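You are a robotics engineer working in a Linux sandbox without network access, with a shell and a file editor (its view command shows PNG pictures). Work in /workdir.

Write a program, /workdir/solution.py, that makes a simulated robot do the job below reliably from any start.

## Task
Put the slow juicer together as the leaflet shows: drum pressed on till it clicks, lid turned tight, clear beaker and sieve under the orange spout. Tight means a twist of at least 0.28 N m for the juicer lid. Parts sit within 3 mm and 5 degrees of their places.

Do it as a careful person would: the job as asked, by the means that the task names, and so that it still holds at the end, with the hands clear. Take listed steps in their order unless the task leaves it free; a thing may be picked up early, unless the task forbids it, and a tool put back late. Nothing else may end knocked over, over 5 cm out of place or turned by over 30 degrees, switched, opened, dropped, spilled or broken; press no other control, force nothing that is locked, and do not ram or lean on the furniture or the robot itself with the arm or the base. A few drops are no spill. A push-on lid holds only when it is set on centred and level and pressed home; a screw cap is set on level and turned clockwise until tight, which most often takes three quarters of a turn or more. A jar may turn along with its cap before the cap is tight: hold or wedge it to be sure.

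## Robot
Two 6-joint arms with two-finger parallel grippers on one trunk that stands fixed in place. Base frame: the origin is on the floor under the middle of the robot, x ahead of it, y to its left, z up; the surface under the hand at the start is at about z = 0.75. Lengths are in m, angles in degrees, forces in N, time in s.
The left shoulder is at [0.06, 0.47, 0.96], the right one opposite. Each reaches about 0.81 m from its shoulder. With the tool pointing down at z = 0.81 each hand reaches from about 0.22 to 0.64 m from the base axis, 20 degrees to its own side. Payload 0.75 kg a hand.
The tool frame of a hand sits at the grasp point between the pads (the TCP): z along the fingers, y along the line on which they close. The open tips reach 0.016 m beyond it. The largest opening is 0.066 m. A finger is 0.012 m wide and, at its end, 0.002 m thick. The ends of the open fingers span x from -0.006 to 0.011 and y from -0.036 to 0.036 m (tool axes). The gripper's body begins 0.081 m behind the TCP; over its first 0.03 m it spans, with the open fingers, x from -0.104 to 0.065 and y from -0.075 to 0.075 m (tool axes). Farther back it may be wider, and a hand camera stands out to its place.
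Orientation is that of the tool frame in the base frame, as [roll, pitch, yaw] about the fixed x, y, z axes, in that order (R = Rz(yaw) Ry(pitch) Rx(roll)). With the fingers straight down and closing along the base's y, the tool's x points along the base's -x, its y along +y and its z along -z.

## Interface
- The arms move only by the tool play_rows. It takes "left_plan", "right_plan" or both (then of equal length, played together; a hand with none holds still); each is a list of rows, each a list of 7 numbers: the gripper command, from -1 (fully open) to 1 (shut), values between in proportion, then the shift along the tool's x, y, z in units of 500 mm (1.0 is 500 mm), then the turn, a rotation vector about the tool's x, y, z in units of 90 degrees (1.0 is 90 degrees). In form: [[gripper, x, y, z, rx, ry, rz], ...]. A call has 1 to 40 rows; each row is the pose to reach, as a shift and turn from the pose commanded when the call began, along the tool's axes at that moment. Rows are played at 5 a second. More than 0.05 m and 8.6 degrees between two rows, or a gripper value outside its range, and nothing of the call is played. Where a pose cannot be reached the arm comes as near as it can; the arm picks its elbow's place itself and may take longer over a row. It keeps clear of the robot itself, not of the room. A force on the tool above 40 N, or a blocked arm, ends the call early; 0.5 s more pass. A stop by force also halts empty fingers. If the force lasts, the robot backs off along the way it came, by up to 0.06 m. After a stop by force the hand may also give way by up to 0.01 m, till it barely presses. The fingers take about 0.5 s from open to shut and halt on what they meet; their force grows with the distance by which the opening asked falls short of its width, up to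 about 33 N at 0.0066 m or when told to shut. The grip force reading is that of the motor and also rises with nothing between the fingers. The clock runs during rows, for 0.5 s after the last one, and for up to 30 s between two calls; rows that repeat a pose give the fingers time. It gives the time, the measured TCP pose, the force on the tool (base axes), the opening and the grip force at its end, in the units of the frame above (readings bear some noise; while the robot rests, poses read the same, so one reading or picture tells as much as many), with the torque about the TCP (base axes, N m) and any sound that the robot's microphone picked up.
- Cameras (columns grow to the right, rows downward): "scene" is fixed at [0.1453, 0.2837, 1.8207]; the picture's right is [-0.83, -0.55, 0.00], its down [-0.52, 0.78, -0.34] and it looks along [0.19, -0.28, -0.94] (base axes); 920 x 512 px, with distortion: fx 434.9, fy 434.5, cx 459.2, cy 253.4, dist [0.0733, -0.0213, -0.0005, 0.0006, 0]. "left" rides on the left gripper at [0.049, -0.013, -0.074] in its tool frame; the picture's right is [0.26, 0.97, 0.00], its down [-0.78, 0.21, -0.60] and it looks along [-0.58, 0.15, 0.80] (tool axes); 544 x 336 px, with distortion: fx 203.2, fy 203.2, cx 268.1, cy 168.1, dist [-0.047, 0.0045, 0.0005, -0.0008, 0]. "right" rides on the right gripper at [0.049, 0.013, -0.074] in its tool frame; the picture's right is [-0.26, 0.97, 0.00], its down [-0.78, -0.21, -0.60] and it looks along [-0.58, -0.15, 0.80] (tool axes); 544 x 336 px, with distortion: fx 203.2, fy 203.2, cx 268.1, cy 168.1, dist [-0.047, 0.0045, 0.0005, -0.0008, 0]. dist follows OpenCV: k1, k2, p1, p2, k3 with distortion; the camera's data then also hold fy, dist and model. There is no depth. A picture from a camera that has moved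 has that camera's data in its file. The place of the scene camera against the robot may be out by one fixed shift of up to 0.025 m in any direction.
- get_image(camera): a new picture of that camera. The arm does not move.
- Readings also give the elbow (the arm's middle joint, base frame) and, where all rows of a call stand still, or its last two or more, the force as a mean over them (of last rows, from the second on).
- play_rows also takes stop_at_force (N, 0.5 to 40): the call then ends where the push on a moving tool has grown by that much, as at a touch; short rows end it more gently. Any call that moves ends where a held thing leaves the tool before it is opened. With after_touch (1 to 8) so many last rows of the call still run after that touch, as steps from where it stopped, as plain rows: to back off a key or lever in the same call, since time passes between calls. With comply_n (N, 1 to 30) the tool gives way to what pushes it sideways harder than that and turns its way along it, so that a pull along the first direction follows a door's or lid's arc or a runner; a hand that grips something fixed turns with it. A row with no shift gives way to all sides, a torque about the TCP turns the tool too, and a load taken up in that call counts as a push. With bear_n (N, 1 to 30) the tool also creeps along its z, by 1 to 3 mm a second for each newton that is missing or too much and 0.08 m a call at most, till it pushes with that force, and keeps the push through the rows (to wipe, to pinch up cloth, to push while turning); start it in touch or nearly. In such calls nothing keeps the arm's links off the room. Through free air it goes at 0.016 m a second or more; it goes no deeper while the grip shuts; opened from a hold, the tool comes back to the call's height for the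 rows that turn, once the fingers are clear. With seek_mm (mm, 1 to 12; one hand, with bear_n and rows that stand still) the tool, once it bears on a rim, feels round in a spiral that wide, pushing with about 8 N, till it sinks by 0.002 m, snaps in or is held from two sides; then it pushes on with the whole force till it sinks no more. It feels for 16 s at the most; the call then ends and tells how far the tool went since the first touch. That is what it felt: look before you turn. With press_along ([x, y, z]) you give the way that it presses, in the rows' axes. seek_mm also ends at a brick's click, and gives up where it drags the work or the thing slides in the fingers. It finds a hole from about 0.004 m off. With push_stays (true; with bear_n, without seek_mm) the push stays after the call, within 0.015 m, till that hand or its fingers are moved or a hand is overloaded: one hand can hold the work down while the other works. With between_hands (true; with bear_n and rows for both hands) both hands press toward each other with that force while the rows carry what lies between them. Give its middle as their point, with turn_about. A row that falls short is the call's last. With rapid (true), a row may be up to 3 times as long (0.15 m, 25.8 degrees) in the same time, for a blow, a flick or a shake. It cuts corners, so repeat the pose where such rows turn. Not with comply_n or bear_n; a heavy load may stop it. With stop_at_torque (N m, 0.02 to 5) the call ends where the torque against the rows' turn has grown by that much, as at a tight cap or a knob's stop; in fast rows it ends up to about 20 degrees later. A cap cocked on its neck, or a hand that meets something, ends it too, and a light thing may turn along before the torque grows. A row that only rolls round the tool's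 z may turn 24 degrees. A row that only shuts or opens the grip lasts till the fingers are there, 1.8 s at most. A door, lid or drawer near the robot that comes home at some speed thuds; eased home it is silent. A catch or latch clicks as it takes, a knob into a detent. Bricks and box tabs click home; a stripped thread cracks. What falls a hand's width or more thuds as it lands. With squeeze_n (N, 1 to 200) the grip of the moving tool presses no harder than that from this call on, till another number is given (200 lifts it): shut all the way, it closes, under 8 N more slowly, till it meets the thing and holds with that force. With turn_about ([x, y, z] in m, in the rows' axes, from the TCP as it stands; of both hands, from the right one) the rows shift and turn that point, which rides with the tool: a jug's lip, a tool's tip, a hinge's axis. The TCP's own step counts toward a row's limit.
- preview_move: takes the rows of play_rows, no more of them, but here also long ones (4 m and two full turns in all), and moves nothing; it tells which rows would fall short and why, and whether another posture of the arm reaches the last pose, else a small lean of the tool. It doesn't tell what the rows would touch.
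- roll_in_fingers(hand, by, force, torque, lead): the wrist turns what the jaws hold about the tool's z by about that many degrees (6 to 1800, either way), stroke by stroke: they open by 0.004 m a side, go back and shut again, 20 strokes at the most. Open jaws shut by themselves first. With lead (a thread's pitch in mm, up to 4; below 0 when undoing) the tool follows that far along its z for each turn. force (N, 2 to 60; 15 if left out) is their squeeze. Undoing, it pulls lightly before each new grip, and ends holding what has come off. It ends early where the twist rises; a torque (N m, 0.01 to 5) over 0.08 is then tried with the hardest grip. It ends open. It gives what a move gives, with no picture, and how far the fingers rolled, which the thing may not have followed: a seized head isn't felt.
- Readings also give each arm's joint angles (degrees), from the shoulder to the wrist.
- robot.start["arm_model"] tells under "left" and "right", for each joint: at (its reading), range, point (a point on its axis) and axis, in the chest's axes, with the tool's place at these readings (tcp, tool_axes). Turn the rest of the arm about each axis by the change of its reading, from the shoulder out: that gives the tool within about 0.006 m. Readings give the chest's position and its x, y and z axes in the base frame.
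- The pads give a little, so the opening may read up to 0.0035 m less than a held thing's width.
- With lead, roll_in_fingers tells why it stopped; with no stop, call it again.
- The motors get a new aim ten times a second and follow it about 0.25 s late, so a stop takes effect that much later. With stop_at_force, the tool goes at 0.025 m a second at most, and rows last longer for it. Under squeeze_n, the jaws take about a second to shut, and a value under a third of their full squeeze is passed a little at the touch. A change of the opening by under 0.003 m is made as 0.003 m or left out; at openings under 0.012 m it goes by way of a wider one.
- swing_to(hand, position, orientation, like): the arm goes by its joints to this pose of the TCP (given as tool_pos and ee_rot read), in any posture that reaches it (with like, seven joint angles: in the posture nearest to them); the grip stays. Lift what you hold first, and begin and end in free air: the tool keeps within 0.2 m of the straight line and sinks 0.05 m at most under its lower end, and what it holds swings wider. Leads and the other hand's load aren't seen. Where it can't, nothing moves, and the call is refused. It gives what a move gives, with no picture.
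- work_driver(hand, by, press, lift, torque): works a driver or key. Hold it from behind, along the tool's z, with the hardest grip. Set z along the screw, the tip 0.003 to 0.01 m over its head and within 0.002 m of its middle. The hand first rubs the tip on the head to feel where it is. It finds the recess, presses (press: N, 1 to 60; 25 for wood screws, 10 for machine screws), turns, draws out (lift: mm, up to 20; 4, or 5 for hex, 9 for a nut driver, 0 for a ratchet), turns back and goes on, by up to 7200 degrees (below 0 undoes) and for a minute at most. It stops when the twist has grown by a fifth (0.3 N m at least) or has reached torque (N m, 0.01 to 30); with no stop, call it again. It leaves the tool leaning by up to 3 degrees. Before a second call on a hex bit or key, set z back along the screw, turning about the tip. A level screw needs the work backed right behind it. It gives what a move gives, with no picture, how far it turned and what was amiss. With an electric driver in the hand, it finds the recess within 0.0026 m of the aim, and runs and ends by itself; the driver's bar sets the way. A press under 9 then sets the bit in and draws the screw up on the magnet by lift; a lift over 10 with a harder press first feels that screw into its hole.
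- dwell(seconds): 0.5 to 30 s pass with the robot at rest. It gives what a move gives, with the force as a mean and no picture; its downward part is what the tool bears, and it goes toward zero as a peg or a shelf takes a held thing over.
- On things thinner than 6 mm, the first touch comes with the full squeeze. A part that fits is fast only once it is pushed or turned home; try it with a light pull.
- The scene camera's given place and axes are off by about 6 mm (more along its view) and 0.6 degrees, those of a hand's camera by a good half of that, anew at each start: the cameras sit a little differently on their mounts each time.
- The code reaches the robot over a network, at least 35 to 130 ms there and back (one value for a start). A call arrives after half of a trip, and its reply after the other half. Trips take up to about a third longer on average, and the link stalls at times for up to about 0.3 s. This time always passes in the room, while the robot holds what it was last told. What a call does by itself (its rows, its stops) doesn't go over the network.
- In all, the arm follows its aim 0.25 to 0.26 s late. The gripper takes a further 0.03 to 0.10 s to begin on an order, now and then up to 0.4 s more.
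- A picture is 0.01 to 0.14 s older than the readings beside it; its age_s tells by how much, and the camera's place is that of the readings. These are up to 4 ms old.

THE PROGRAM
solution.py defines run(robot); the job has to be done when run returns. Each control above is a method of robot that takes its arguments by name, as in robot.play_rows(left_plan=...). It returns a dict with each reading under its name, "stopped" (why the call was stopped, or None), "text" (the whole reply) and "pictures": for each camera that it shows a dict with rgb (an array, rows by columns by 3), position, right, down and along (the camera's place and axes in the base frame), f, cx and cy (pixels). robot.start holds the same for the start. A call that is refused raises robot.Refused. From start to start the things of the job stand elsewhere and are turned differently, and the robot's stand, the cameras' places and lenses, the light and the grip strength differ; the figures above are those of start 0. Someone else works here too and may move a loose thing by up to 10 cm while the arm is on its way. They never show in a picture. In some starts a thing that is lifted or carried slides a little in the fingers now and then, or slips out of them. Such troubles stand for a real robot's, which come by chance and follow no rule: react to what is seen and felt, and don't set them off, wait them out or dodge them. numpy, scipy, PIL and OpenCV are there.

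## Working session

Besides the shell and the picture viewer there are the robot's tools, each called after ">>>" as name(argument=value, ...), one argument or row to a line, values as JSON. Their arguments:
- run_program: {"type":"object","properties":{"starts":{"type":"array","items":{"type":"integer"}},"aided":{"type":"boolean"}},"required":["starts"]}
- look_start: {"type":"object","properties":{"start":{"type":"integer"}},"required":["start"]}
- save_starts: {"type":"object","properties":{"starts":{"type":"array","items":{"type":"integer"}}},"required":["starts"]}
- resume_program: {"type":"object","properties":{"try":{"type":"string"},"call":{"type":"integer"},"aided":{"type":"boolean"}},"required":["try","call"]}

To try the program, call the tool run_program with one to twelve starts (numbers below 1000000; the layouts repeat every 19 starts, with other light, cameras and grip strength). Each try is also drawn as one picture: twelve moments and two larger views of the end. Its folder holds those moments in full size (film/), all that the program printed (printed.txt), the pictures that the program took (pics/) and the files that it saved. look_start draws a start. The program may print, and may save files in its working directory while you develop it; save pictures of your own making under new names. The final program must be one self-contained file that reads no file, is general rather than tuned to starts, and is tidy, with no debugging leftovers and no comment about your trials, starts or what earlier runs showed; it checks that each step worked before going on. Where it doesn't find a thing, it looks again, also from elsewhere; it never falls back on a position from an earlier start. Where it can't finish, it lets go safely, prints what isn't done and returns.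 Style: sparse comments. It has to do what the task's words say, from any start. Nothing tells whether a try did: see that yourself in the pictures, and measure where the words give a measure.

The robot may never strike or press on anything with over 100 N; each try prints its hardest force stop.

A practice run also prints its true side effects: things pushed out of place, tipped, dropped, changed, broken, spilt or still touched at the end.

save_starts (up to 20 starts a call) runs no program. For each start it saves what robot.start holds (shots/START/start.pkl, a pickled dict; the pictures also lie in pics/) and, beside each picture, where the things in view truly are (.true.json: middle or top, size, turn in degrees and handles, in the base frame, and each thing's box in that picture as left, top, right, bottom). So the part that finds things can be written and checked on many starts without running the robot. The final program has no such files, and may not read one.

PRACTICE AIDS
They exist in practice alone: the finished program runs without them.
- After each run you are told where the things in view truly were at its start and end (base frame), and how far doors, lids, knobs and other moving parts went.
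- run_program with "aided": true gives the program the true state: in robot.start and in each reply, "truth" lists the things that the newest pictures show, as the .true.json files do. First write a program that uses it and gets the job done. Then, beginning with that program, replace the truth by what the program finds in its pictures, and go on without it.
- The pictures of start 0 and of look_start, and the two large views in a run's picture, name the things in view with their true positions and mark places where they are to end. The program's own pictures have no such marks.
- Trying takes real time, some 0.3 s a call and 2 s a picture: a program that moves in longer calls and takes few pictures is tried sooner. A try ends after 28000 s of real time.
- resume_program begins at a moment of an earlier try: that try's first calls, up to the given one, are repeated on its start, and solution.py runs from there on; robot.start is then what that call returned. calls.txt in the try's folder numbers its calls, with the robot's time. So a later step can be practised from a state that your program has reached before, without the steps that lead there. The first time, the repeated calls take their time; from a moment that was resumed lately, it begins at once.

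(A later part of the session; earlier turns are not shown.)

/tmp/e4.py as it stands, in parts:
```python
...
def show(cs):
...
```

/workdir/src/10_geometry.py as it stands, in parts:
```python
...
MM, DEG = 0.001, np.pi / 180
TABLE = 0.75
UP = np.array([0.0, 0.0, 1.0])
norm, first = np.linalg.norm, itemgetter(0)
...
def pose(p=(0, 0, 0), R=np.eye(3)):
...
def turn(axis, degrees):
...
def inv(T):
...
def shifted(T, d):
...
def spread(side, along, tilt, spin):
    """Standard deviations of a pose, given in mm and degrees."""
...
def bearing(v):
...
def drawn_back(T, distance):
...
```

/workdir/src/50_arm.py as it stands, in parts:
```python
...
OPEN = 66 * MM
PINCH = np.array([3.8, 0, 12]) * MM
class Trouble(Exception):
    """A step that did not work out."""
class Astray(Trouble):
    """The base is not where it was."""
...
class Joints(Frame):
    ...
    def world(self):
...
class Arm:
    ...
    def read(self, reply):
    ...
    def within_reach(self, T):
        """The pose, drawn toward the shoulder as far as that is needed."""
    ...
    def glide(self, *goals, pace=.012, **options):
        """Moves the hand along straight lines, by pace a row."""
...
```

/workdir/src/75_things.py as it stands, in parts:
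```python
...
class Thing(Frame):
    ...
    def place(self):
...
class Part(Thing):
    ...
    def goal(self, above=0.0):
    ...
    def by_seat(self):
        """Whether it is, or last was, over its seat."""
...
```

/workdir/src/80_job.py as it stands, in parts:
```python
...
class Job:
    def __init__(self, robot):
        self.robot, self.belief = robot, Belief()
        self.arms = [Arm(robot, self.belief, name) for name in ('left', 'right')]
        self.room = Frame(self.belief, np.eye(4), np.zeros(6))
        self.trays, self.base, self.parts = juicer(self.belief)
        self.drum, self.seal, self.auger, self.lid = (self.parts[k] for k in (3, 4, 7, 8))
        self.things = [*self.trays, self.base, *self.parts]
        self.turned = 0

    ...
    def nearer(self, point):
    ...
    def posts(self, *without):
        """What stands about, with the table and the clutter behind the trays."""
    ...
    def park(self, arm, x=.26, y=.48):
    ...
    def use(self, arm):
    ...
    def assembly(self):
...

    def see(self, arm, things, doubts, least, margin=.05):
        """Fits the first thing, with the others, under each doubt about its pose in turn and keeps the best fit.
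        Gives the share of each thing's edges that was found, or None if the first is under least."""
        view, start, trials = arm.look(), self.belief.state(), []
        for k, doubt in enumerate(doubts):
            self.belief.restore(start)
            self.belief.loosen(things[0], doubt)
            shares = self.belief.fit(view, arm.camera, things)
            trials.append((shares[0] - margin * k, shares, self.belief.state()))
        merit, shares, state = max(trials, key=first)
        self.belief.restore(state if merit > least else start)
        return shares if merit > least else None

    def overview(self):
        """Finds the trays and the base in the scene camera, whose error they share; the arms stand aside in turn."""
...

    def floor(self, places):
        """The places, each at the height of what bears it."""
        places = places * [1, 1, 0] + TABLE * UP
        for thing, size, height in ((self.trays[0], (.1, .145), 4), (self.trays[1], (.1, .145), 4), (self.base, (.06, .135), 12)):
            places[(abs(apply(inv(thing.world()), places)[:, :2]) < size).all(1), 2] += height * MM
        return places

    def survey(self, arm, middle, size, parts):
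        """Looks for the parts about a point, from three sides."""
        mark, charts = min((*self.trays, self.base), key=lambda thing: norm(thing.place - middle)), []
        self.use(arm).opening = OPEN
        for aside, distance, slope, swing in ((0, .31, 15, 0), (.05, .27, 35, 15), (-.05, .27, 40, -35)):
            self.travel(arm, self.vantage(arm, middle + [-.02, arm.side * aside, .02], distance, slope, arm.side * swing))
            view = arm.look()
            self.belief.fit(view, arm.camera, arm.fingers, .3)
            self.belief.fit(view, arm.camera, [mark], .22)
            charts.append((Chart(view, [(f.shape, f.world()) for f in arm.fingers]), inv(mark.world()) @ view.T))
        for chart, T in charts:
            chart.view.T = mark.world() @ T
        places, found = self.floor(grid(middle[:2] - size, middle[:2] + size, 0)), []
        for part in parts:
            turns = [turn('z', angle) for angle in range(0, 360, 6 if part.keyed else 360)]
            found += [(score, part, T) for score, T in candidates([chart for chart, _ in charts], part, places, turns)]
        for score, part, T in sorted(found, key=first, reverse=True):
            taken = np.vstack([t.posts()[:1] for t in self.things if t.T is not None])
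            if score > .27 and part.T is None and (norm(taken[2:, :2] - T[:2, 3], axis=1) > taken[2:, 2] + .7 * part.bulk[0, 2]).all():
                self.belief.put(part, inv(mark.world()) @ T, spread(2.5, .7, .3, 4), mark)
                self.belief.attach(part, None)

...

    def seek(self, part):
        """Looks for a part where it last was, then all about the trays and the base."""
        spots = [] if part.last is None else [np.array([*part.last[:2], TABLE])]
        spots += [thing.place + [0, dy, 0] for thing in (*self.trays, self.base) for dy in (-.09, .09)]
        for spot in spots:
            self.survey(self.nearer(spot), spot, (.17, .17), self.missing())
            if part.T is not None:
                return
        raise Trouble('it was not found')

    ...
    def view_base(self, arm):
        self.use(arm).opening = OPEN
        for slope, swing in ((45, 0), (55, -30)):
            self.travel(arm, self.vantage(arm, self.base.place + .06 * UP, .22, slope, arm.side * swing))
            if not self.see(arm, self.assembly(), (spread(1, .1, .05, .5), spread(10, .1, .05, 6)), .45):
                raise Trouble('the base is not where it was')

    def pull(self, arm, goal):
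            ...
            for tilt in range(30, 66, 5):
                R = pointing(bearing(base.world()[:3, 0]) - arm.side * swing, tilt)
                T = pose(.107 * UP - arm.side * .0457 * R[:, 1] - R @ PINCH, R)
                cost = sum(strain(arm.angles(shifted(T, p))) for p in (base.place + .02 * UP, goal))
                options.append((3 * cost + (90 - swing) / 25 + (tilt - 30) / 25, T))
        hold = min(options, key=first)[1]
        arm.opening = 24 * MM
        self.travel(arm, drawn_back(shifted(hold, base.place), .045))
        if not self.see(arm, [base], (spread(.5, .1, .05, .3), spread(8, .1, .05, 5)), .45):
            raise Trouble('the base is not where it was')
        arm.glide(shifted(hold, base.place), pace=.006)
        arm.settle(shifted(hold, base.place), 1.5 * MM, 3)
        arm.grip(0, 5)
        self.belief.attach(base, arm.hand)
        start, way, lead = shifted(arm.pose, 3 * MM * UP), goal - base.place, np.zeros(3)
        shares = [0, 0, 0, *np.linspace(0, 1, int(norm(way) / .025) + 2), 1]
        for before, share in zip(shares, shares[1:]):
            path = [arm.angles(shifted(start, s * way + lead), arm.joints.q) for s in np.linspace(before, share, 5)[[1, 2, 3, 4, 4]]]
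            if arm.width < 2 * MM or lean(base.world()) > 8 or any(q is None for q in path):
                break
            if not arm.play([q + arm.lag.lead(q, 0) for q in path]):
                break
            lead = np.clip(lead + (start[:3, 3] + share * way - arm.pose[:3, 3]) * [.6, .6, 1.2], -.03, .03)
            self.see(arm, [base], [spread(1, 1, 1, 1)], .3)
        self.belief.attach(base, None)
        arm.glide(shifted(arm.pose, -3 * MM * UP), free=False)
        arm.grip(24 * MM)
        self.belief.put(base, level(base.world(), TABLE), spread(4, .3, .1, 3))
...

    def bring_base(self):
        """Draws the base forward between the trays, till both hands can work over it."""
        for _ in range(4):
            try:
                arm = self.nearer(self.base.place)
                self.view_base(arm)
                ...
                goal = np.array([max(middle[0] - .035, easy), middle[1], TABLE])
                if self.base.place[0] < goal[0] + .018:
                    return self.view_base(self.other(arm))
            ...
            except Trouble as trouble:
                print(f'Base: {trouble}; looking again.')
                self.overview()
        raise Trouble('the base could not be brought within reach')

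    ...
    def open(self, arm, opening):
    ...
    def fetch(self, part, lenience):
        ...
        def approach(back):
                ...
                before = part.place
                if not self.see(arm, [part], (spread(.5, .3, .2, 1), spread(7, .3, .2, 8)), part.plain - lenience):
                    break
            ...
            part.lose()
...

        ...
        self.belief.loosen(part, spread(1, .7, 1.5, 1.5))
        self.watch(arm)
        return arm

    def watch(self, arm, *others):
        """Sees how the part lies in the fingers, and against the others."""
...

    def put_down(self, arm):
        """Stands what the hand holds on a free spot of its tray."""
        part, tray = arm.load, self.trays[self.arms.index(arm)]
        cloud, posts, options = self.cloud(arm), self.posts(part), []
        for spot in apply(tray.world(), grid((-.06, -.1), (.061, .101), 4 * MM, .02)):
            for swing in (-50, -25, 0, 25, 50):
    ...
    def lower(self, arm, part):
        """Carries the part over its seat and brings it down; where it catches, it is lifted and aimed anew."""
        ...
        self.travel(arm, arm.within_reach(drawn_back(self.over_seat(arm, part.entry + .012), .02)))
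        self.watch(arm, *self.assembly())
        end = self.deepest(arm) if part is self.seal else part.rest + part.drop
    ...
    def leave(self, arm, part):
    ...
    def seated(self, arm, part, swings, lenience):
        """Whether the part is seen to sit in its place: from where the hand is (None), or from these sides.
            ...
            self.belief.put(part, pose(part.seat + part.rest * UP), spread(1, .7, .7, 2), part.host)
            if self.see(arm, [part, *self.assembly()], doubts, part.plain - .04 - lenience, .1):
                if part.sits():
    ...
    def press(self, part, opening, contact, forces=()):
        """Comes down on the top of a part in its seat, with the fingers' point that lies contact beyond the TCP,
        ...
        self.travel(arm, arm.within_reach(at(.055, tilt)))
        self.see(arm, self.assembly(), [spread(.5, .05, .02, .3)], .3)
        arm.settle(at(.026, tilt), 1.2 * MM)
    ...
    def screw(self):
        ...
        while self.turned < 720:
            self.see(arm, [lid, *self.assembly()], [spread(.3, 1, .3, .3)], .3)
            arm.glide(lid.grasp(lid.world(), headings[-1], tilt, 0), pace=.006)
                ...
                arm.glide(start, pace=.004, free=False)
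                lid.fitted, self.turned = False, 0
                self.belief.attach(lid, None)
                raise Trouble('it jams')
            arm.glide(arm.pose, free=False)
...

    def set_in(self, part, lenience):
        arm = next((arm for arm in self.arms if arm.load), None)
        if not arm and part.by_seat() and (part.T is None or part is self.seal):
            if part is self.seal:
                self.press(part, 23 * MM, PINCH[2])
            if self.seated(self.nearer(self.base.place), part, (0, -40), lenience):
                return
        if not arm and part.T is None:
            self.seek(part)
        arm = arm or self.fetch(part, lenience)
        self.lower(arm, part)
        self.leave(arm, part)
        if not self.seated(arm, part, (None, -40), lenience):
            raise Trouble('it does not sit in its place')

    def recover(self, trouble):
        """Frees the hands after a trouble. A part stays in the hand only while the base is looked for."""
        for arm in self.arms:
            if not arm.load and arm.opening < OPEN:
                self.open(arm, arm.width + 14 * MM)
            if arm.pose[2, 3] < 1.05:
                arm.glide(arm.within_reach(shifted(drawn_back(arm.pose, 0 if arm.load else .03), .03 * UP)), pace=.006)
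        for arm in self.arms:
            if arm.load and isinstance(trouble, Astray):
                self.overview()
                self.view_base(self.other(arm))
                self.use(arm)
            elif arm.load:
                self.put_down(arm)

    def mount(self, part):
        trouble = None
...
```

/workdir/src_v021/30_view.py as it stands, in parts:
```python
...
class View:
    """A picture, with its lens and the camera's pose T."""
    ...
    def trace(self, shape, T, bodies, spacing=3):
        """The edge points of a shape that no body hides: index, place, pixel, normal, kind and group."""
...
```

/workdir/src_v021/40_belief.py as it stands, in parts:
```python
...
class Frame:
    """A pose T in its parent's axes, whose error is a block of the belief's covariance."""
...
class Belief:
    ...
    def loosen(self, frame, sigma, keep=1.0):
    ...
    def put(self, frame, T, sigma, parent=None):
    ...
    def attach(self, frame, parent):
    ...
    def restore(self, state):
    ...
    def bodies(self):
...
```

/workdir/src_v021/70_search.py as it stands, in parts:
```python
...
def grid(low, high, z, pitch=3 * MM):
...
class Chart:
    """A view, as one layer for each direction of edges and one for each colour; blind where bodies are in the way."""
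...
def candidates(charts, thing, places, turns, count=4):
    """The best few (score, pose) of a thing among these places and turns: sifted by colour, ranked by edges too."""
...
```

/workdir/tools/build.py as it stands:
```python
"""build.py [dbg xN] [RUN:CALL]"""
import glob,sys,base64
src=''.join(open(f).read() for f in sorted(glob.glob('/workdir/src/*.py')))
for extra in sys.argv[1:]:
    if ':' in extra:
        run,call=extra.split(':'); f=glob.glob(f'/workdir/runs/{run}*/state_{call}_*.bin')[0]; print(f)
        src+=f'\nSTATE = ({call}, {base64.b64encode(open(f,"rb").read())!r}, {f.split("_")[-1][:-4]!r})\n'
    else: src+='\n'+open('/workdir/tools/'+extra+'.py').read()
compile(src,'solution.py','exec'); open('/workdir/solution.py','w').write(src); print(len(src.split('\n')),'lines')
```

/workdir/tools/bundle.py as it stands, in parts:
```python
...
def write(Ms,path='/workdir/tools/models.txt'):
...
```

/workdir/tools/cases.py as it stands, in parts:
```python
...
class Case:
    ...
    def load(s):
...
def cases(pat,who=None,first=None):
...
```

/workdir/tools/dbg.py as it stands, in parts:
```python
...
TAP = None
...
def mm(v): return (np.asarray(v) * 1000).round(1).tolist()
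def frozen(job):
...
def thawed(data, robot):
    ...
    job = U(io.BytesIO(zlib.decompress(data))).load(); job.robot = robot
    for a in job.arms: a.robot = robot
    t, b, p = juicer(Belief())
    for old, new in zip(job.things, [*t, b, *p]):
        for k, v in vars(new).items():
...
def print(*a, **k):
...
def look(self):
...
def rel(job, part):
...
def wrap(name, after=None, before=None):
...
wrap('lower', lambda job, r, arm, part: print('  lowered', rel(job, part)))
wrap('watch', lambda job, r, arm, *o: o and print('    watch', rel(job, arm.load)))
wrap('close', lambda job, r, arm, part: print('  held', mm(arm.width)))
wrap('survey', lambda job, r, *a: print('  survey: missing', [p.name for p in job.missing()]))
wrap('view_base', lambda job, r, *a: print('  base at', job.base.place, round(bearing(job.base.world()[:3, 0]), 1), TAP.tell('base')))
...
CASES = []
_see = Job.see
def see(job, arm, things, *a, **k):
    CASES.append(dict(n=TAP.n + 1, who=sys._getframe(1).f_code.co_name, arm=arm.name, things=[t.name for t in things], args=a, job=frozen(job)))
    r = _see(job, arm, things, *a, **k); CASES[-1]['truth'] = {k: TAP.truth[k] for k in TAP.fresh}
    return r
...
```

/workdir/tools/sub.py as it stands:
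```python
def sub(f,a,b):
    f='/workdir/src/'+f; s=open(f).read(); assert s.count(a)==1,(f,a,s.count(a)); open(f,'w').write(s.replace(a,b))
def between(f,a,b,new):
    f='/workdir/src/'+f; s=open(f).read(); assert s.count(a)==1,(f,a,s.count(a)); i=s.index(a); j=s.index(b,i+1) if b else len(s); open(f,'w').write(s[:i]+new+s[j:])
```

```bash
cd /workdir; grep -n "survey\|SOUGHT" runs/032_start50/log.txt runs/022_start39/log.txt | cut -c1-200; grep -h "survey" runs/032_start*/log.txt | awk 'NR%1==0' | cut -c1-120 | sort | uniq -c | sort -rn | head; cat tools/pm.py; python3 tools/pm.py 032_start50 "5 7 9 88" 1.3 2
```

```text
runs/032_start50/log.txt:7:[9]   survey: missing ['strainer', 'auger', 'lid', 'feed cone', 'pusher']
runs/032_start50/log.txt:15:[16]   survey: missing []
runs/032_start50/log.txt:124:[95]   survey: missing ['black beaker']
runs/032_start50/log.txt:131:[101]   survey: missing ['black beaker']
runs/032_start50/log.txt:138:[107]   survey: missing ['black beaker']
runs/032_start50/log.txt:146:[114]   survey: missing []
runs/032_start50/log.txt:147:[114]   SOUGHT black beaker [438.4, -364.3, 754.0] 0 true ([0.433, -0.365, 0.786], [0.754, 0.818], -92.0, 0)
runs/022_start39/log.txt:7:[9]   survey: missing ['strainer', 'auger', 'lid', 'feed cone', 'pusher']
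runs/022_start39/log.txt:15:[16]   survey: missing []
runs/022_start39/log.txt:85:[70]   survey: missing []
runs/022_start39/log.txt:86:[70]   SOUGHT clear beaker [477.5, 468.1, 754.0] 0 true ([0.476, 0.466, 0.786], [0.754, 0.818], -91.0, 0)
runs/022_start39/log.txt:140:[106]   survey: missing ['black beaker']
runs/022_start39/log.txt:147:[112]   survey: missing ['black beaker']
runs/022_start39/log.txt:154:[118]   survey: missing ['black beaker']
runs/022_start39/log.txt:162:[125]   survey: missing []
runs/022_start39/log.txt:163:[125]   SOUGHT black beaker [537.8, -383.9, 754.0] 0 true ([0.531, -0.386, 0.786], [0.754, 0.818], -91.0, 0)
      8 [16]   survey: missing []
      7 [9]   survey: missing ['black beaker', 'strainer', 'auger', 'lid', 'feed cone', 'pusher']
      2 [23]   survey: missing []
      2 [16]   survey: missing ['black beaker', 'strainer', 'auger', 'lid', 'feed cone', 'pusher']
      1 [9]   survey: missing ['strainer', 'auger', 'lid', 'feed cone', 'pusher']
      1 [95]   survey: missing ['black beaker']
      1 [349]   survey: missing []
      1 [20]   survey: missing []
      1 [13]   survey: missing ['black beaker', 'strainer', 'auger', 'lid', 'feed cone', 'pusher']
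      1 [114]   survey: missing []
"""pm.py RUN "calls" scale cols [crop x0,y0,x1,y1]: montage of a run's pictures"""
import cv2,glob,sys,numpy as np
sys.path.insert(0,'/workdir/tools')
from mont import mont
def rundir(r): return glob.glob(f'/workdir/runs/{r}*')[0]
def picfiles(run):
    calls=[int(l.split()[0]) for l in open(run+'/calls.txt') if 'get_image' in l]
    fs=sorted([f for f in glob.glob(run+'/pics/*.png') if not f.split('/')[-1].startswith('000')],key=lambda f:int(f.split('/')[-1].split('_')[0]))
    return dict(zip(calls[::-1],fs[::-1]))
if __name__=='__main__':
  run=rundir(sys.argv[1]); ims=[]; F=picfiles(run)
  sc=float(sys.argv[3]) if len(sys.argv)>3 else 1; cols=int(sys.argv[4]) if len(sys.argv)>4 else 3
  for k in eval(sys.argv[2]):
    if k in F:
        f=F[k]; im=cv2.imread(f)
        if 'scene' not in f: im=im[::-1,::-1].copy()
        if len(sys.argv)>5: x0,y0,x1,y1=eval(sys.argv[5]); im=im[y0:y1,x0:x1]
        im=(255*(im/255.)**.8).astype(np.uint8)
        im=cv2.resize(im,None,fx=sc,fy=sc,interpolation=cv2.INTER_CUBIC if sc>1 else cv2.INTER_AREA); cv2.putText(im,f'{k} '+f.split('_')[-1][:-4],(4,14),0,.5,(0,255,255),1); ims.append(im)
  mont(ims,cols,'/workdir/view/m.png')Traceback (most recent call last):
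  File "/workdir/tools/pm.py", line 13, in <module>
    for k in eval(sys.argv[2]):
             ~~~~^^^^^^^^^^^^^
  File "<string>", line 1
    5 7 9 88
      ^
SyntaxError: invalid syntax
```

View /workdir/view/m.png

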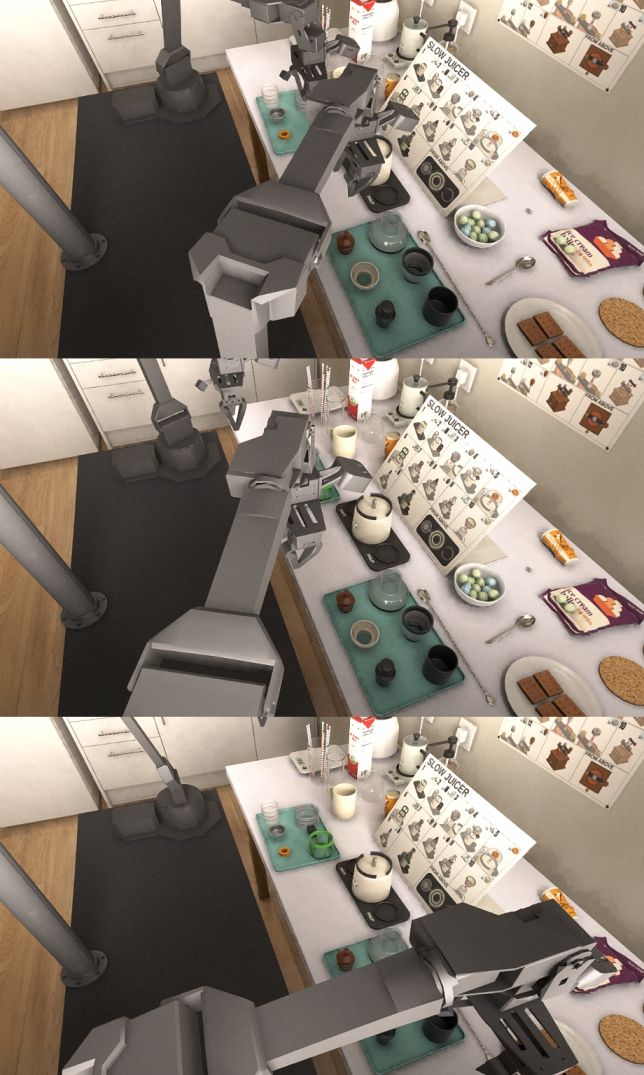

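```bash
cd /workdir; python3 tools/pm.py 032_start50 "[5,7,9,88]" 1 2; cd tools; python3 - <<'EOF'
from cases import *
job=thawed(open(glob.glob('/workdir/runs/032_start50/state_*found.bin')[0],'rb').read(),None)
for t in job.things: print(t.name, mm(t.place))
job=thawed(open(glob.glob('/workdir/runs/022_start39/state_*found.bin')[0],'rb').read(),None)
for t in job.things[:5]: print(t.name, mm(t.place))
EOF
```

```text
left tray [390.1, 373.8, 750.0]
right tray [385.9, -256.8, 750.0]
base [504.7, 54.2, 750.0]
clear beaker [334.8, 477.1, 754.0]
black beaker [460.3, 206.8, 750.0]
sieve [331.6, 384.1, 754.0]
drum [445.7, 425.9, 754.0]
seal [331.5, 300.1, 754.0]
cage [442.4, 269.9, 754.0]
strainer [442.0, -273.8, 754.0]
auger [325.0, -153.8, 754.0]
lid [439.0, -162.8, 754.0]
feed cone [331.0, -246.8, 754.0]
pusher [328.0, -339.8, 754.0]
left tray [491.1, 363.7, 750.1]
right tray [480.8, -276.2, 750.1]
base [600.2, 51.9, 750.0]
clear beaker [432.1, 469.2, 754.0]
black beaker [549.5, 198.1, 750.0]
```

View /workdir/view/m.png

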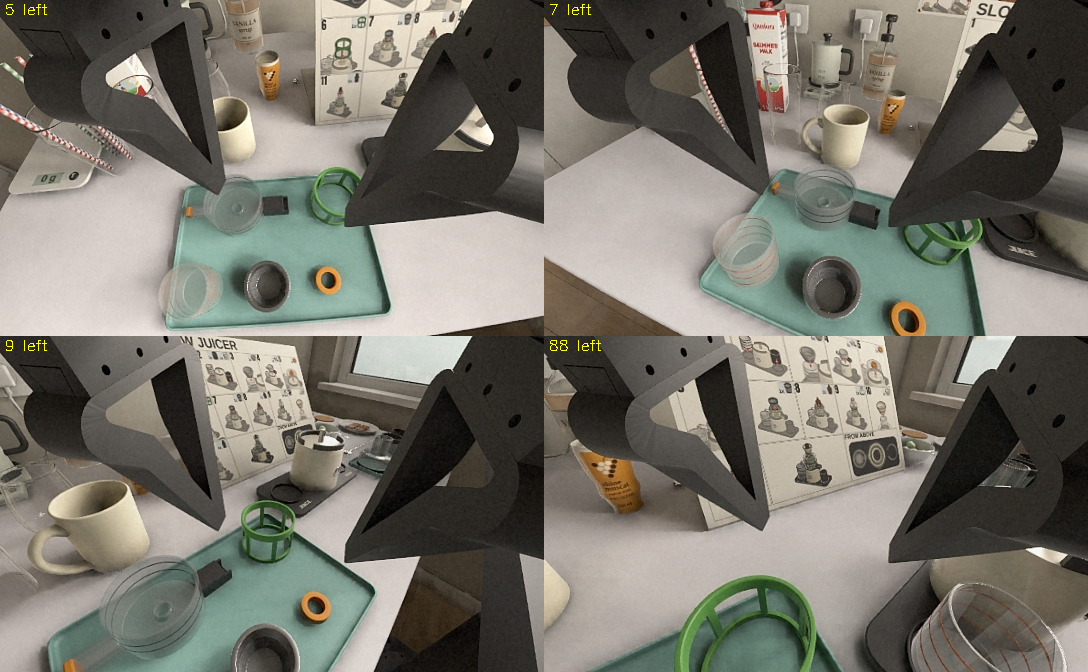

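```bash
cd /workdir/tools; cat > /tmp/e.py <<'EOF'
from sub import *
J='80_job.py'
sub(J,'''    def survey(self, arm, middle, size, parts):
        """Looks for the parts about a point, from three sides."""''','''    def survey(self, arm, middle, size):
        """Looks for the missing parts about a point, from three sides. Gives (score, part, pose, against what)."""''')
between(J,"        for part in parts:\n            turns = ","    def seek(self, part):",'''        for part in self.missing():
            turns = [turn('z', angle) for angle in range(0, 360, 6 if part.keyed else 360)]
            found += [(score, part, inv(mark.world()) @ T, mark)
                      for score, T in candidates([chart for chart, _ in charts], part, places, turns)]
        return found

    def adopt(self, found):
        """Takes the best sighting of each missing part whose place nothing else has."""
        for score, part, T, mark in sorted(found, key=first, reverse=True):
            taken = np.vstack([t.posts()[0] for t in (self.base, *self.parts) if t.T is not None])
            room = norm(taken[:, :2] - (mark.world() @ T)[:2, 3], axis=1) - taken[:, 2]
            if score > .27 and part.T is None and room.min() > .7 * part.bulk[0, 2]:
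                self.belief.put(part, T, spread(2.5, .7, .3, 4), mark)
                self.belief.attach(part, None)

    def missing(self):
        return [part for part in self.parts if part.T is None]

    def find_all(self):
        self.overview()
        self.adopt([item for arm, tray in zip(self.arms, self.trays) for item in self.survey(arm, tray.place, (.115, .16))])

''')
sub(J,"            self.survey(self.nearer(spot), spot, (.17, .17), self.missing())\n","            self.adopt(self.survey(self.nearer(spot), spot, (.17, .17)))\n")
s=open('dbg.py').read()
s=s.replace("wrap('survey', lambda job, r, *a: print('  survey: missing', [p.name for p in job.missing()]))","wrap('adopt', lambda job, r, found: print('  survey: missing', [p.name for p in job.missing()], '; '.join(p.name[:5] + ' ' + ' '.join('%.2f' % f[0] for f in sorted(found, key=first, reverse=True) if f[1] is p)[:14] for p in job.parts if any(f[1] is p for f in found))))")
open('dbg.py','w').write(s)
EOF
PYTHONPATH=. python3 /tmp/e.py; cd ..; for k in 45 46 47 48 49 50 51 52 53 54 56; do echo "$k: $(grep -c 'NOT SEATED' runs/032_start$k/log.txt) ns; $(grep 'lowered' runs/032_start$k/log.txt | awk '{print $1}' | tr -d '[]' | tr '\n' ' ') $(tail -3 runs/032_start$k/log.txt | head -0) $(grep '==' runs/032_start$k/log.txt | tail -1)"; done; cat tools/catches.py; python3 tools/catches.py 032 2>&1 | tail -30
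```

```text
45: 0 ns; 80 110 139 173 223 258 291 325 376 437 475   [441] == [441] before pusher  cpu 59
46: 0 ns; 80 106 137 170 211 249 288 323 357 423 458   [427] == [427] before pusher  cpu 59
47: 0 ns; 85 117 149 186 227 263 300 338 374 434 472   [438] == [438] before pusher  cpu 57
48: 0 ns; 100 126 156 188 227 264 306 344 377 443 481   [447] == [447] before pusher  cpu 107
49: 0 ns; 88 117 144 172 217 252 289 330 359 424 461   [428] == [428] before pusher  cpu 57
50: 0 ns; 82 136 165 194 234 264 304 338 372 437 475   [441] == [441] before pusher  cpu 64
51: 0 ns; 115 142 169 199 242 272 311 346 376 439 473   [443] == [443] before pusher  cpu 67
52: 0 ns; 127 151 183 215 259 295 338 375 404 462 499   [466] == [466] before pusher  cpu 83
53: 0 ns; 81 112 144 172 216 253 284 322 357 417 456   [421] == [421] before pusher  cpu 57
54: 0 ns; 88 116 147 177 220 249 285 316 346 407 440   [411] == [411] before pusher  cpu 80
56: 0 ns; 82 116 146 176 219 253 292 326 361 421 460   [425] == [425] before pusher  cpu 59
"""catches.py PAT: watches per lowering, by part"""
import glob,sys,re,collections
S=collections.defaultdict(list)
for pat in sys.argv[1:]:
  for f in sorted(glob.glob(f'/workdir/runs/{pat}*/log.txt')):
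    n=0
    for l in open(f):
        if ' held ' in l: n=0
        if ' watch ' in l: n+=1; part=re.search(r'watch (.*?) belief',l); part=part and part.group(1)
        if ' lowered ' in l: S[part].append(n)
        if 'catches' in l: S[part].append(-n)
for k,v in S.items(): print(k.ljust(13),v)
clear beaker  [3, 3, 3, 3, 3, 3, 3, 3, 3, 3, 3]
black beaker  [3, 3, 3, 3, 3, 3, 3, 3, 3, 3, 3]
sieve         [4, 4, 4, 4, 4, 4, 4, 4, 4, 4, 4]
drum          [4, 4, 4, 4, 4, 4, 4, 4, 4, 4, 4]
seal          [4, 4, 4, 4, 4, 4, 4, 4, 4, 4, 4]
cage          [4, 4, 4, 4, 4, 4, 4, 4, 4, 4, 4]
strainer      [4, 4, 4, 4, 4, 4, 4, 4, 4, 4, 4]
auger         [4, 4, 4, 4, 4, 4, 4, 4, 4, 4, 4]
lid           [4, 4, 4, 4, 4, 4, 4, 4, 4, 4, 4]
feed cone     [3, 3, 3, 3, 3, 3, 3, 3, 3, 3, 3]
pusher        [4, 4, 4, 4, 4, 4, 4, 4, 4, 4, 4]
```

View /workdir/runs/032_start48/film.png

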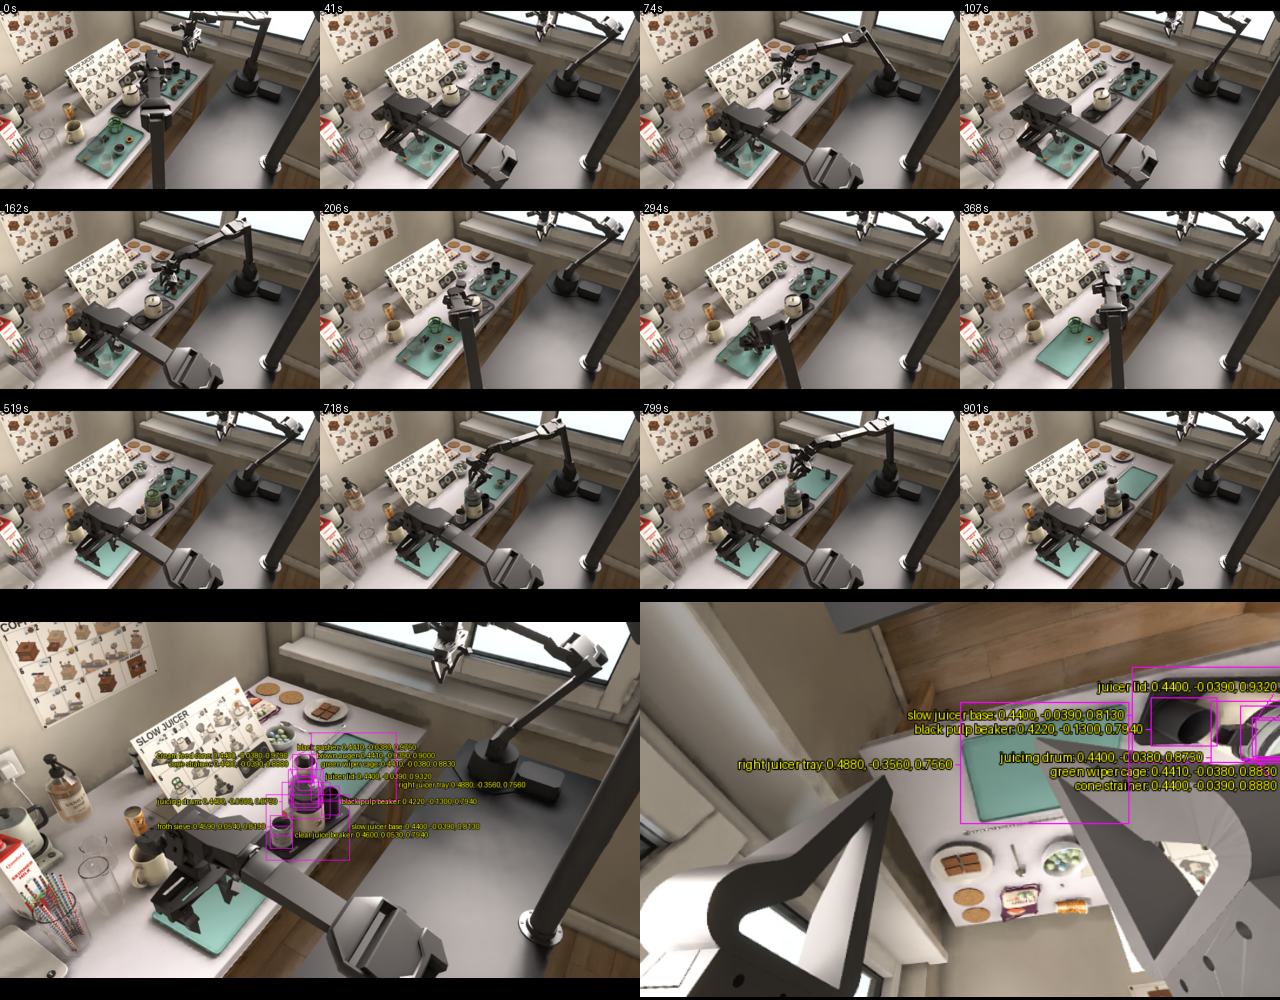

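```bash
cd /workdir; ls runs/032_start48/film; python3 -c "
import cv2,glob
print([cv2.imread(f).shape for f in sorted(glob.glob('runs/032_start48/film/*.png'))])"; cat > tools/astray.py <<'EOF'
"""assembly shares, true and with the base's belief shifted"""
from cases import *
import collections
from multiprocessing import Pool
C=[c for c in cases(sys.argv[1],who=('watch','seated','press','screw')) if 'base' in c.things]
rng=np.random.default_rng(0)
C=[C[i] for i in sorted(rng.permutation(len(C))[:int(sys.argv[2])])]
def one(i):
    c=C[i]; out=[]; r=np.random.default_rng(i)
    for d in (0,r.uniform(.02,.1)):
        job,arm,view,things=c.load(); a=r.uniform(0,360)
        job.base.T=job.base.T@pose(turn('z',a)[:,0]*d,turn('z',r.normal()*10*(d>0)))
        rec=[]; f=job.belief.fit
        def fit(*a,**k): rec.append(f(*a,**k)); return rec[-1]
        job.belief.fit=fit
        job.see(arm,things,*c.args)
        A=job.assembly(); k=int(np.argmax([s[0]-.05*j for j,s in enumerate(rec)]))
        B=job.belief.bodies(); n=[len(view.trace(t.shape,t.world(),B)[0]) for t in things]
        S=[(s,m,t.name[:5]) for s,m,t in zip(rec[k],n,things) if t in A]
        out.append((d,max(S),sum(s*max(m,20) for s,m,_ in S)/max(1,sum(m for _,m,_ in S)),sum(m for _,m,_ in S)))
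    return c.tag,c.n,c.who,c.things[0],out
R=Pool(2).map(one,range(len(C)))
for k,name in ((0,'true'),(1,'moved')):
    print(name,'max',np.percentile([r[4][k][1][0] for r in R],(0,1,5,50,95,99,100)),'mean',np.percentile([r[4][k][2] for r in R],(0,1,5,50,95,99,100)),'n',np.percentile([r[4][k][3] for r in R],(0,1,5,50)))
for r in sorted(R,key=lambda r:r[4][0][2])[:6]: print(r[:4],np.round(r[4][0][2],2),r[4][0][1])
for r in sorted(R,key=lambda r:-r[4][1][2])[:6]: print(r[:4],np.round(r[4][1][0],3),np.round(r[4][1][2],2),r[4][1][1])
EOF
cd tools; time python3 astray.py 032 220
```

```text
00_0s.png
01_41s.png
02_74s.png
03_107s.png
04_162s.png
05_206s.png
06_294s.png
07_368s.png
08_519s.png
09_718s.png
10_799s.png
11_901s.png
[(400, 640, 3), (400, 640, 3), (400, 640, 3), (400, 640, 3), (400, 640, 3), (400, 640, 3), (400, 640, 3), (400, 640, 3), (400, 640, 3), (400, 640, 3), (400, 640, 3), (400, 640, 3)]
Still running in the background as job /tmp/bash_jobs.1000/dc9782ce75e9 (pid 7862).
```

```bash
tail -20 /tmp/bash_jobs.1000/dc9782ce75e9/stdout; cat /tmp/bash_jobs.1000/dc9782ce75e9/stderr
```

```text
07_368s.png
08_519s.png
09_718s.png
10_799s.png
11_901s.png
[(400, 640, 3), (400, 640, 3), (400, 640, 3), (400, 640, 3), (400, 640, 3), (400, 640, 3), (400, 640, 3), (400, 640, 3), (400, 640, 3), (400, 640, 3), (400, 640, 3), (400, 640, 3)]
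true max [0.33 0.38 0.48 0.74 0.86 0.89 0.9 ] mean [0.23 0.26 0.32 0.67 0.8  0.82 0.85] n [104.   138.28 254.   570.5 ]
moved max [0.   0.   0.   0.29 0.5  0.59 0.73] mean [0.   0.   0.   0.22 0.34 0.46 0.59] n [  0.    0.   40.2 520.5]
('45', 371, 'watch', 'lid') 0.23 (np.float64(0.36804117002513637), 69, 'cage')
('48', 366, 'watch', 'lid') 0.24 (np.float64(0.3252765513877964), 22, 'clear')
('53', 350, 'watch', 'lid') 0.26 (np.float64(0.4124703212500102), 92, 'sieve')
('53', 357, 'watch', 'lid') 0.27 (np.float64(0.48342337836958654), 111, 'sieve')
('50', 366, 'watch', 'lid') 0.27 (np.float64(0.3766543020224716), 22, 'base')
('52', 399, 'watch', 'lid') 0.27 (np.float64(0.39352390593833403), 47, 'drum')
('51', 142, 'watch', 'black beaker') 0.096 0.59 (np.float64(0.5874893820299483), 100, 'base')
('56', 307, 'watch', 'auger') 0.078 0.57 (np.float64(0.6148030513439795), 28, 'sieve')
('56', 309, 'watch', 'auger') 0.056 0.48 (np.float64(0.5364882802405831), 20, 'clear')
('46', 306, 'watch', 'auger') 0.033 0.41 (np.float64(0.4911969968972598), 142, 'strai')
('51', 257, 'watch', 'cage') 0.02 0.39 (np.float64(0.43179281075428566), 72, 'black')
('46', 361, 'seated', 'lid') 0.059 0.37 (np.float64(0.4755057222221026), 21, 'sieve')

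real	11m32.250s
user	22m39.202s
sys	0m2.234s
```

```bash
cd /workdir; cat > tools/firstwatch.py <<'EOF'
import glob,re,collections,sys,pickle,numpy as np
S=collections.defaultdict(list)
for pat in sys.argv[1:]:
  for d in sorted(glob.glob(f'/workdir/runs/{pat}*')):
    try: C=pickle.load(open(d+'/cases.pkl','rb'))
    except Exception: continue
    log=pickle.load(open(d+'/tape.pkl','rb'))[3]
    fits=collections.defaultdict(list)
    for e in log:
        if e[0]=='fit': fits[e[1]].append(e)
    fresh=True
    for c in C:
        if c['who']=='approach': fresh=True
        if 'base' not in c['things'] or c['who'] in('view_base','pull'): continue
        e=fits[c['n']][0]; sh=[s for n,s in list(zip(e[2],e[3]))[(0 if c['who'] in('press','screw') else 1):]]
        key=c['who']+('1 ' if c['who']=='watch' and fresh else ' ')+c['things'][0]
        if c['who']=='watch': fresh=False
        S[key].append(max(sh))
for k in sorted(S): print(k.ljust(22),len(S[k]),np.percentile(S[k],(0,10,50)).round(2))
EOF
python3 tools/firstwatch.py 032 022 020 019
```

```text
press base             26 [0.62 0.67 0.73]
screw lid              42 [0.42 0.49 0.59]
seated auger           26 [0.67 0.72 0.79]
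seated black beaker    26 [0.75 0.76 0.8 ]
seated cage            25 [0.71 0.75 0.87]
seated clear beaker    26 [0.54 0.58 0.67]
seated drum            26 [0.66 0.72 0.8 ]
seated feed cone       25 [0.56 0.57 0.63]
seated lid             25 [0.44 0.49 0.53]
seated pusher          29 [0.63 0.68 0.74]
seated seal            25 [0.66 0.69 0.77]
seated sieve           26 [0.58 0.64 0.72]
seated strainer        25 [0.7  0.71 0.77]
watch auger            72 [0.69 0.72 0.78]
watch black beaker     54 [0.74 0.75 0.79]
watch cage             83 [0.68 0.72 0.84]
watch clear beaker     37 [0.55 0.57 0.63]
watch drum             72 [0.46 0.63 0.77]
watch feed cone        47 [0.49 0.54 0.61]
watch lid              69 [0.3  0.34 0.43]
watch pusher           75 [0.6  0.69 0.78]
watch seal             82 [0.59 0.66 0.75]
watch sieve            85 [0.56 0.63 0.69]
watch strainer         86 [0.66 0.7  0.77]
watch1 auger           17 [0.73 0.76 0.8 ]
watch1 black beaker    17 [0.78 0.8  0.81]
watch1 cage            17 [0.66 0.71 0.81]
watch1 clear beaker    26 [0.49 0.55 0.62]
watch1 drum            17 [0.53 0.7  0.77]
watch1 feed cone       17 [0.56 0.58 0.63]
watch1 lid             17 [0.32 0.35 0.46]
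watch1 pusher          17 [0.66 0.69 0.78]
watch1 seal            17 [0.64 0.68 0.79]
watch1 sieve           18 [0.58 0.65 0.71]
watch1 strainer        17 [0.77 0.79 0.83]
```

```bash
cd /workdir/tools; cat > /tmp/e.py <<'EOF'
from sub import *
J='80_job.py'
between(J,"    def see(self, arm, things, doubts","    def floor(self, places):",'''    def see(self, arm, thing, doubts, least, amid=False, margin=.05):
        """Fits the thing under each doubt about its pose in turn, keeps the best fit, and tells whether the share
        least of its edges was found. With amid, the assembly is fitted along with it and has to show."""
        assembly = self.assembly() if amid else []
        things = [thing, *(other for other in assembly if other is not thing)]
        view, start, trials = arm.look(), self.belief.state(), []
        for k, doubt in enumerate(doubts):
            self.belief.restore(start)
            self.belief.loosen(thing, doubt)
            shares = self.belief.fit(view, arm.camera, things)
            trials.append((shares[0] - margin * k, dict(zip(things, shares)), self.belief.state()))
        merit, shares, state = max(trials, key=first)
        astray = amid and max(map(shares.get, assembly)) < (.26 if thing is self.lid else .4)
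        self.belief.restore(state if merit > least and not astray else start)
        if astray:
            raise Astray('the base is not where it was')
        return merit > least

    def overview(self, *things):
        """Finds trays or the base in the scene camera, whose error they share; the arms stand aside in turn."""
        found, turns = dict.fromkeys(things, (0, None)), [turn('z', angle) for angle in range(-45, 46, 3)]
        middles = dict(zip((*self.trays, self.base), (.35, -.35, 0)))
        for stand in ((.26, .48), (.2, .2), (.33, .48)):
            for arm in self.arms:
                self.park(arm, *stand)
            chart = Chart(View(self.robot.get_image(camera='scene')['pictures']['scene']))
            for thing in things:
                places = grid((.2, middles[thing] - .25), (.75, middles[thing] + .25), TABLE, 4 * MM)
                found[thing] = max([found[thing], *candidates([chart], thing, places, turns, 1)], key=first)
            if min(map(first, found.values())) > .4:
                break
        for thing, (score, T) in found.items():
            if score < .27:
                raise Trouble(f'the {thing.name} was not found')
            self.belief.put(thing, T, spread(6, .5, .1, 2), self.scene)

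''')
sub(J,"self.room = Frame(self.belief, np.eye(4), np.zeros(6))","self.scene = Frame(self.belief, np.eye(4), spread(16, 0, 0, .6))")
sub(J,"        self.overview()\n        self.adopt","        self.overview(*self.trays, self.base)\n        self.adopt")
sub(J,"""            if not self.see(arm, self.assembly(), (spread(1, .1, .05, .5), spread(10, .1, .05, 6)), .45):
                raise Trouble('the base is not where it was')
""","""            self.see(arm, self.base, (spread(1, .1, .05, .5), spread(10, .1, .05, 6)), .4, amid=True)
""")
sub(J,"""        if not self.see(arm, [base], (spread(.5, .1, .05, .3), spread(8, .1, .05, 5)), .45):
            raise Trouble('the base is not where it was')
""","""        self.see(arm, base, (spread(.5, .1, .05, .3), spread(8, .1, .05, 5)), .4, amid=True)
""")
sub(J,"self.see(arm, [base], [spread(1, 1, 1, 1)], .3)","self.see(arm, base, [spread(1, 1, 1, 1)], .3)")
sub(J,'''"""Draws the base forward between the trays, till both hands can work over it."""''','''"""Draws the base, while it is bare, forward between the trays, till both hands can work over it."""''')
sub(J,"if self.base.place[0] < goal[0] + .018:","if self.base.place[0] < goal[0] + .018 or self.parts[0].fitted:")
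sub(J,"""looking again.')
                self.overview()""","""looking again.')
                self.overview(self.base)""")
sub(J,"self.see(arm, [part], (spread(.5, .3, .2, 1)","self.see(arm, part, (spread(.5, .3, .2, 1)")
between(J,"    def watch(self, arm, *others):","    def put_down(self, arm):",'''    def watch(self, arm, amid=True):
        """Sees how the part lies in the fingers, and against the assembly."""
        if not (self.see(arm, arm.load, (spread(.4, .4, .5, .5), spread(3, 3, 5, 4)), .3, amid)
                or self.see(arm, arm.load, [spread(6, 6, 12, 10)], arm.load.plain)):
            raise Trouble('it is not seen in the fingers')

''')
sub(J,"        self.watch(arm)\n        return arm","        self.watch(arm, amid=False)\n        return arm")
sub(J,"""        cloud, posts, options = self.cloud(arm), self.posts(part), []
        for spot""","""        self.see(arm, part, (spread(.4, .4, .5, .5), spread(4, 4, 8, 6)), part.plain)
        cloud, posts, options = self.cloud(arm), self.posts(part), []
        for spot""")
sub(J,"self.see(arm, [part, *self.assembly()], doubts, part.plain - .04 - lenience, .1)","self.see(arm, part, doubts, part.plain - .04 - lenience, amid=True, margin=.1)")
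sub(J,"self.see(arm, self.assembly(), [spread(.5, .05, .02, .3)], .3)","self.see(arm, self.base, [spread(.5, .05, .02, .3)], .3, amid=True)")
sub(J,"self.see(arm, [lid, *self.assembly()], [spread(.3, 1, .3, .3)], .3)","self.see(arm, lid, [spread(.3, 1, .3, .3)], .3, amid=True)")
between(J,"    def set_in(self, part, lenience):","    def mount(self, part):",'''    def set_in(self, part, lenience):
        if part.by_seat() and (part.T is None or part is self.seal):
            if part is self.seal:
                self.press(part, 23 * MM, PINCH[2])
            if self.seated(self.nearer(self.base.place), part, (0, -40), lenience):
                return
        if part.T is None:
            self.seek(part)
        arm = self.fetch(part, lenience)
        self.lower(arm, part)
        self.leave(arm, part)
        if not self.seated(arm, part, (None, -40), lenience):
            raise Trouble('it does not sit in its place')

    def recover(self, trouble):
        """Frees the hands after a trouble, and finds the base anew if it has been moved."""
        for arm in self.arms:
            if not arm.load and arm.opening < OPEN:
                self.open(arm, arm.width + 14 * MM)
            if arm.pose[2, 3] < 1.05:
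                arm.glide(arm.within_reach(shifted(drawn_back(arm.pose, 0 if arm.load else .03), .03 * UP)), pace=.006)
        if isinstance(trouble, Astray):
            self.overview(self.base)
        for arm in self.arms:
            if arm.load:
                self.put_down(self.use(arm))
        if isinstance(trouble, Astray):
            self.bring_base()

''')
s=open('/workdir/src/'+J).read()
s=s.replace("self.watch(arm, *self.assembly())","self.watch(arm)")
open('/workdir/src/'+J,'w').write(s)
s=open('dbg.py').read()
s=s.replace("""wrap('watch', lambda job, r, arm, *o: o and print('    watch', rel(job, arm.load)))""","""wrap('watch', lambda job, r, arm, *o: print('    watch', rel(job, arm.load)))""")
s=s.replace("""def see(job, arm, things, *a, **k):
    CASES.append(dict(n=TAP.n + 1, who=sys._getframe(1).f_code.co_name, arm=arm.name, things=[t.name for t in things], args=a, job=frozen(job)))
    r = _see(job, arm, things, *a, **k)""","""def see(job, arm, thing, *a, **k):
    amid = k.get('amid') or (len(a) > 2 and a[2])
    CASES.append(dict(n=TAP.n + 1, who=sys._getframe(1).f_code.co_name, arm=arm.name, things=[t.name for t in [thing] + [t for t in job.assembly() if amid and t is not thing]], args=a, kw=k, job=frozen(job)))
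    r = _see(job, arm, thing, *a, **k)""")
s=s.replace("    for a in job.arms: a.robot = robot\n    t, b, p","    for a in job.arms: a.robot = robot\n    if not hasattr(job, 'scene'): job.scene = job.room\n    t, b, p")
open('dbg.py','w').write(s)
EOF
PYTHONPATH=. python3 /tmp/e.py; grep -n "self.see(\|self.room\|overview(" ../src/80_job.py | cut -c1-160; ls ../runs/032_start53/*.bin
```

```text
115:    def overview(self, *things):
172:        self.overview(*self.trays, self.base)
191:            self.see(arm, self.base, (spread(1, .1, .05, .5), spread(10, .1, .05, 6)), .4, amid=True)
205:        self.see(arm, base, (spread(.5, .1, .05, .3), spread(8, .1, .05, 5)), .4, amid=True)
219:            self.see(arm, base, [spread(1, 1, 1, 1)], .3)
240:                self.overview(self.base)
301:                if not self.see(arm, part, (spread(.5, .3, .2, 1), spread(7, .3, .2, 8)), part.plain - lenience):
329:        if not (self.see(arm, arm.load, (spread(.4, .4, .5, .5), spread(3, 3, 5, 4)), .3, amid)
330:                or self.see(arm, arm.load, [spread(6, 6, 12, 10)], arm.load.plain)):
336:        self.see(arm, part, (spread(.4, .4, .5, .5), spread(4, 4, 8, 6)), part.plain)
426:            if self.see(arm, part, doubts, part.plain - .04 - lenience, amid=True, margin=.1):
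447:        self.see(arm, self.base, [spread(.5, .05, .02, .3)], .3, amid=True)
479:            self.see(arm, lid, [spread(.3, 1, .3, .3)], .3, amid=True)
542:            self.overview(self.base)
../runs/032_start53/state_116_before_sieve.bin
../runs/032_start53/state_148_before_drum.bin
../runs/032_start53/state_16_found.bin
../runs/032_start53/state_184_before_seal.bin
../runs/032_start53/state_220_before_cage.bin
../runs/032_start53/state_257_before_strainer.bin
../runs/032_start53/state_288_before_auger.bin
../runs/032_start53/state_326_before_lid.bin
../runs/032_start53/state_393_before_feed_cone.bin
../runs/032_start53/state_421_before_pusher.bin
../runs/032_start53/state_59_before_clear_beaker.bin
../runs/032_start53/state_85_before_black_beaker.bin
```

```bash
cd /workdir/tools; cat > /tmp/e.py <<'EOF'
from sub import *
J='80_job.py'
sub(J,"        if part.by_seat() and (part.T is None or part is self.seal):\n","        if part.by_seat():\n")
sub(J,"""                lid.fitted, self.turned = False, 0
                self.belief.attach(lid, None)
""","""                arm.load, lid.fitted, self.turned = lid, False, 0
                self.belief.attach(lid, arm.hand)
""")
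sub(J,"""        for _ in range(4):
            try:
                arm = self.nearer(self.base.place)""","""        for _ in range(7):
            try:
                arm = self.nearer(self.base.place)""")
EOF
PYTHONPATH=. python3 /tmp/e.py; cat > x10.py <<'EOF'

SHIFT = {'cage': ('lower', (.05, .04)), 'strainer': ('seated', (-.02, -.06)), 'lid': ('lower', (.0, .06)), 'pusher': ('lower', (.04, -.03))}
def corrupt(name):
    f = getattr(Job, name)
    def g(job, arm, part, *a):
        if SHIFT.get(part.name, (0,))[0] == name:
            d = SHIFT.pop(part.name)[1]; job.base.T = job.base.T @ pose([*d, 0], turn('z', 8)); print('CORRUPTED', part.name, d)
        return f(job, arm, part, *a)
    setattr(Job, name, g)
corrupt('lower'); corrupt('seated')
_cand = candidates
def candidates(charts, thing, *a):
    r = _cand(charts, thing, *a)
    if thing.name == 'base': print('scene base', [(round(s, 2), mm(T[:2, 3]), round(bearing(T[:3, 0]))) for s, T in r])
    return r
EOF
cd ..; python3 tools/build.py dbg x10 032_start53:220
```

```text
/workdir/runs/032_start53/state_220_before_cage.bin
1662 lines
```

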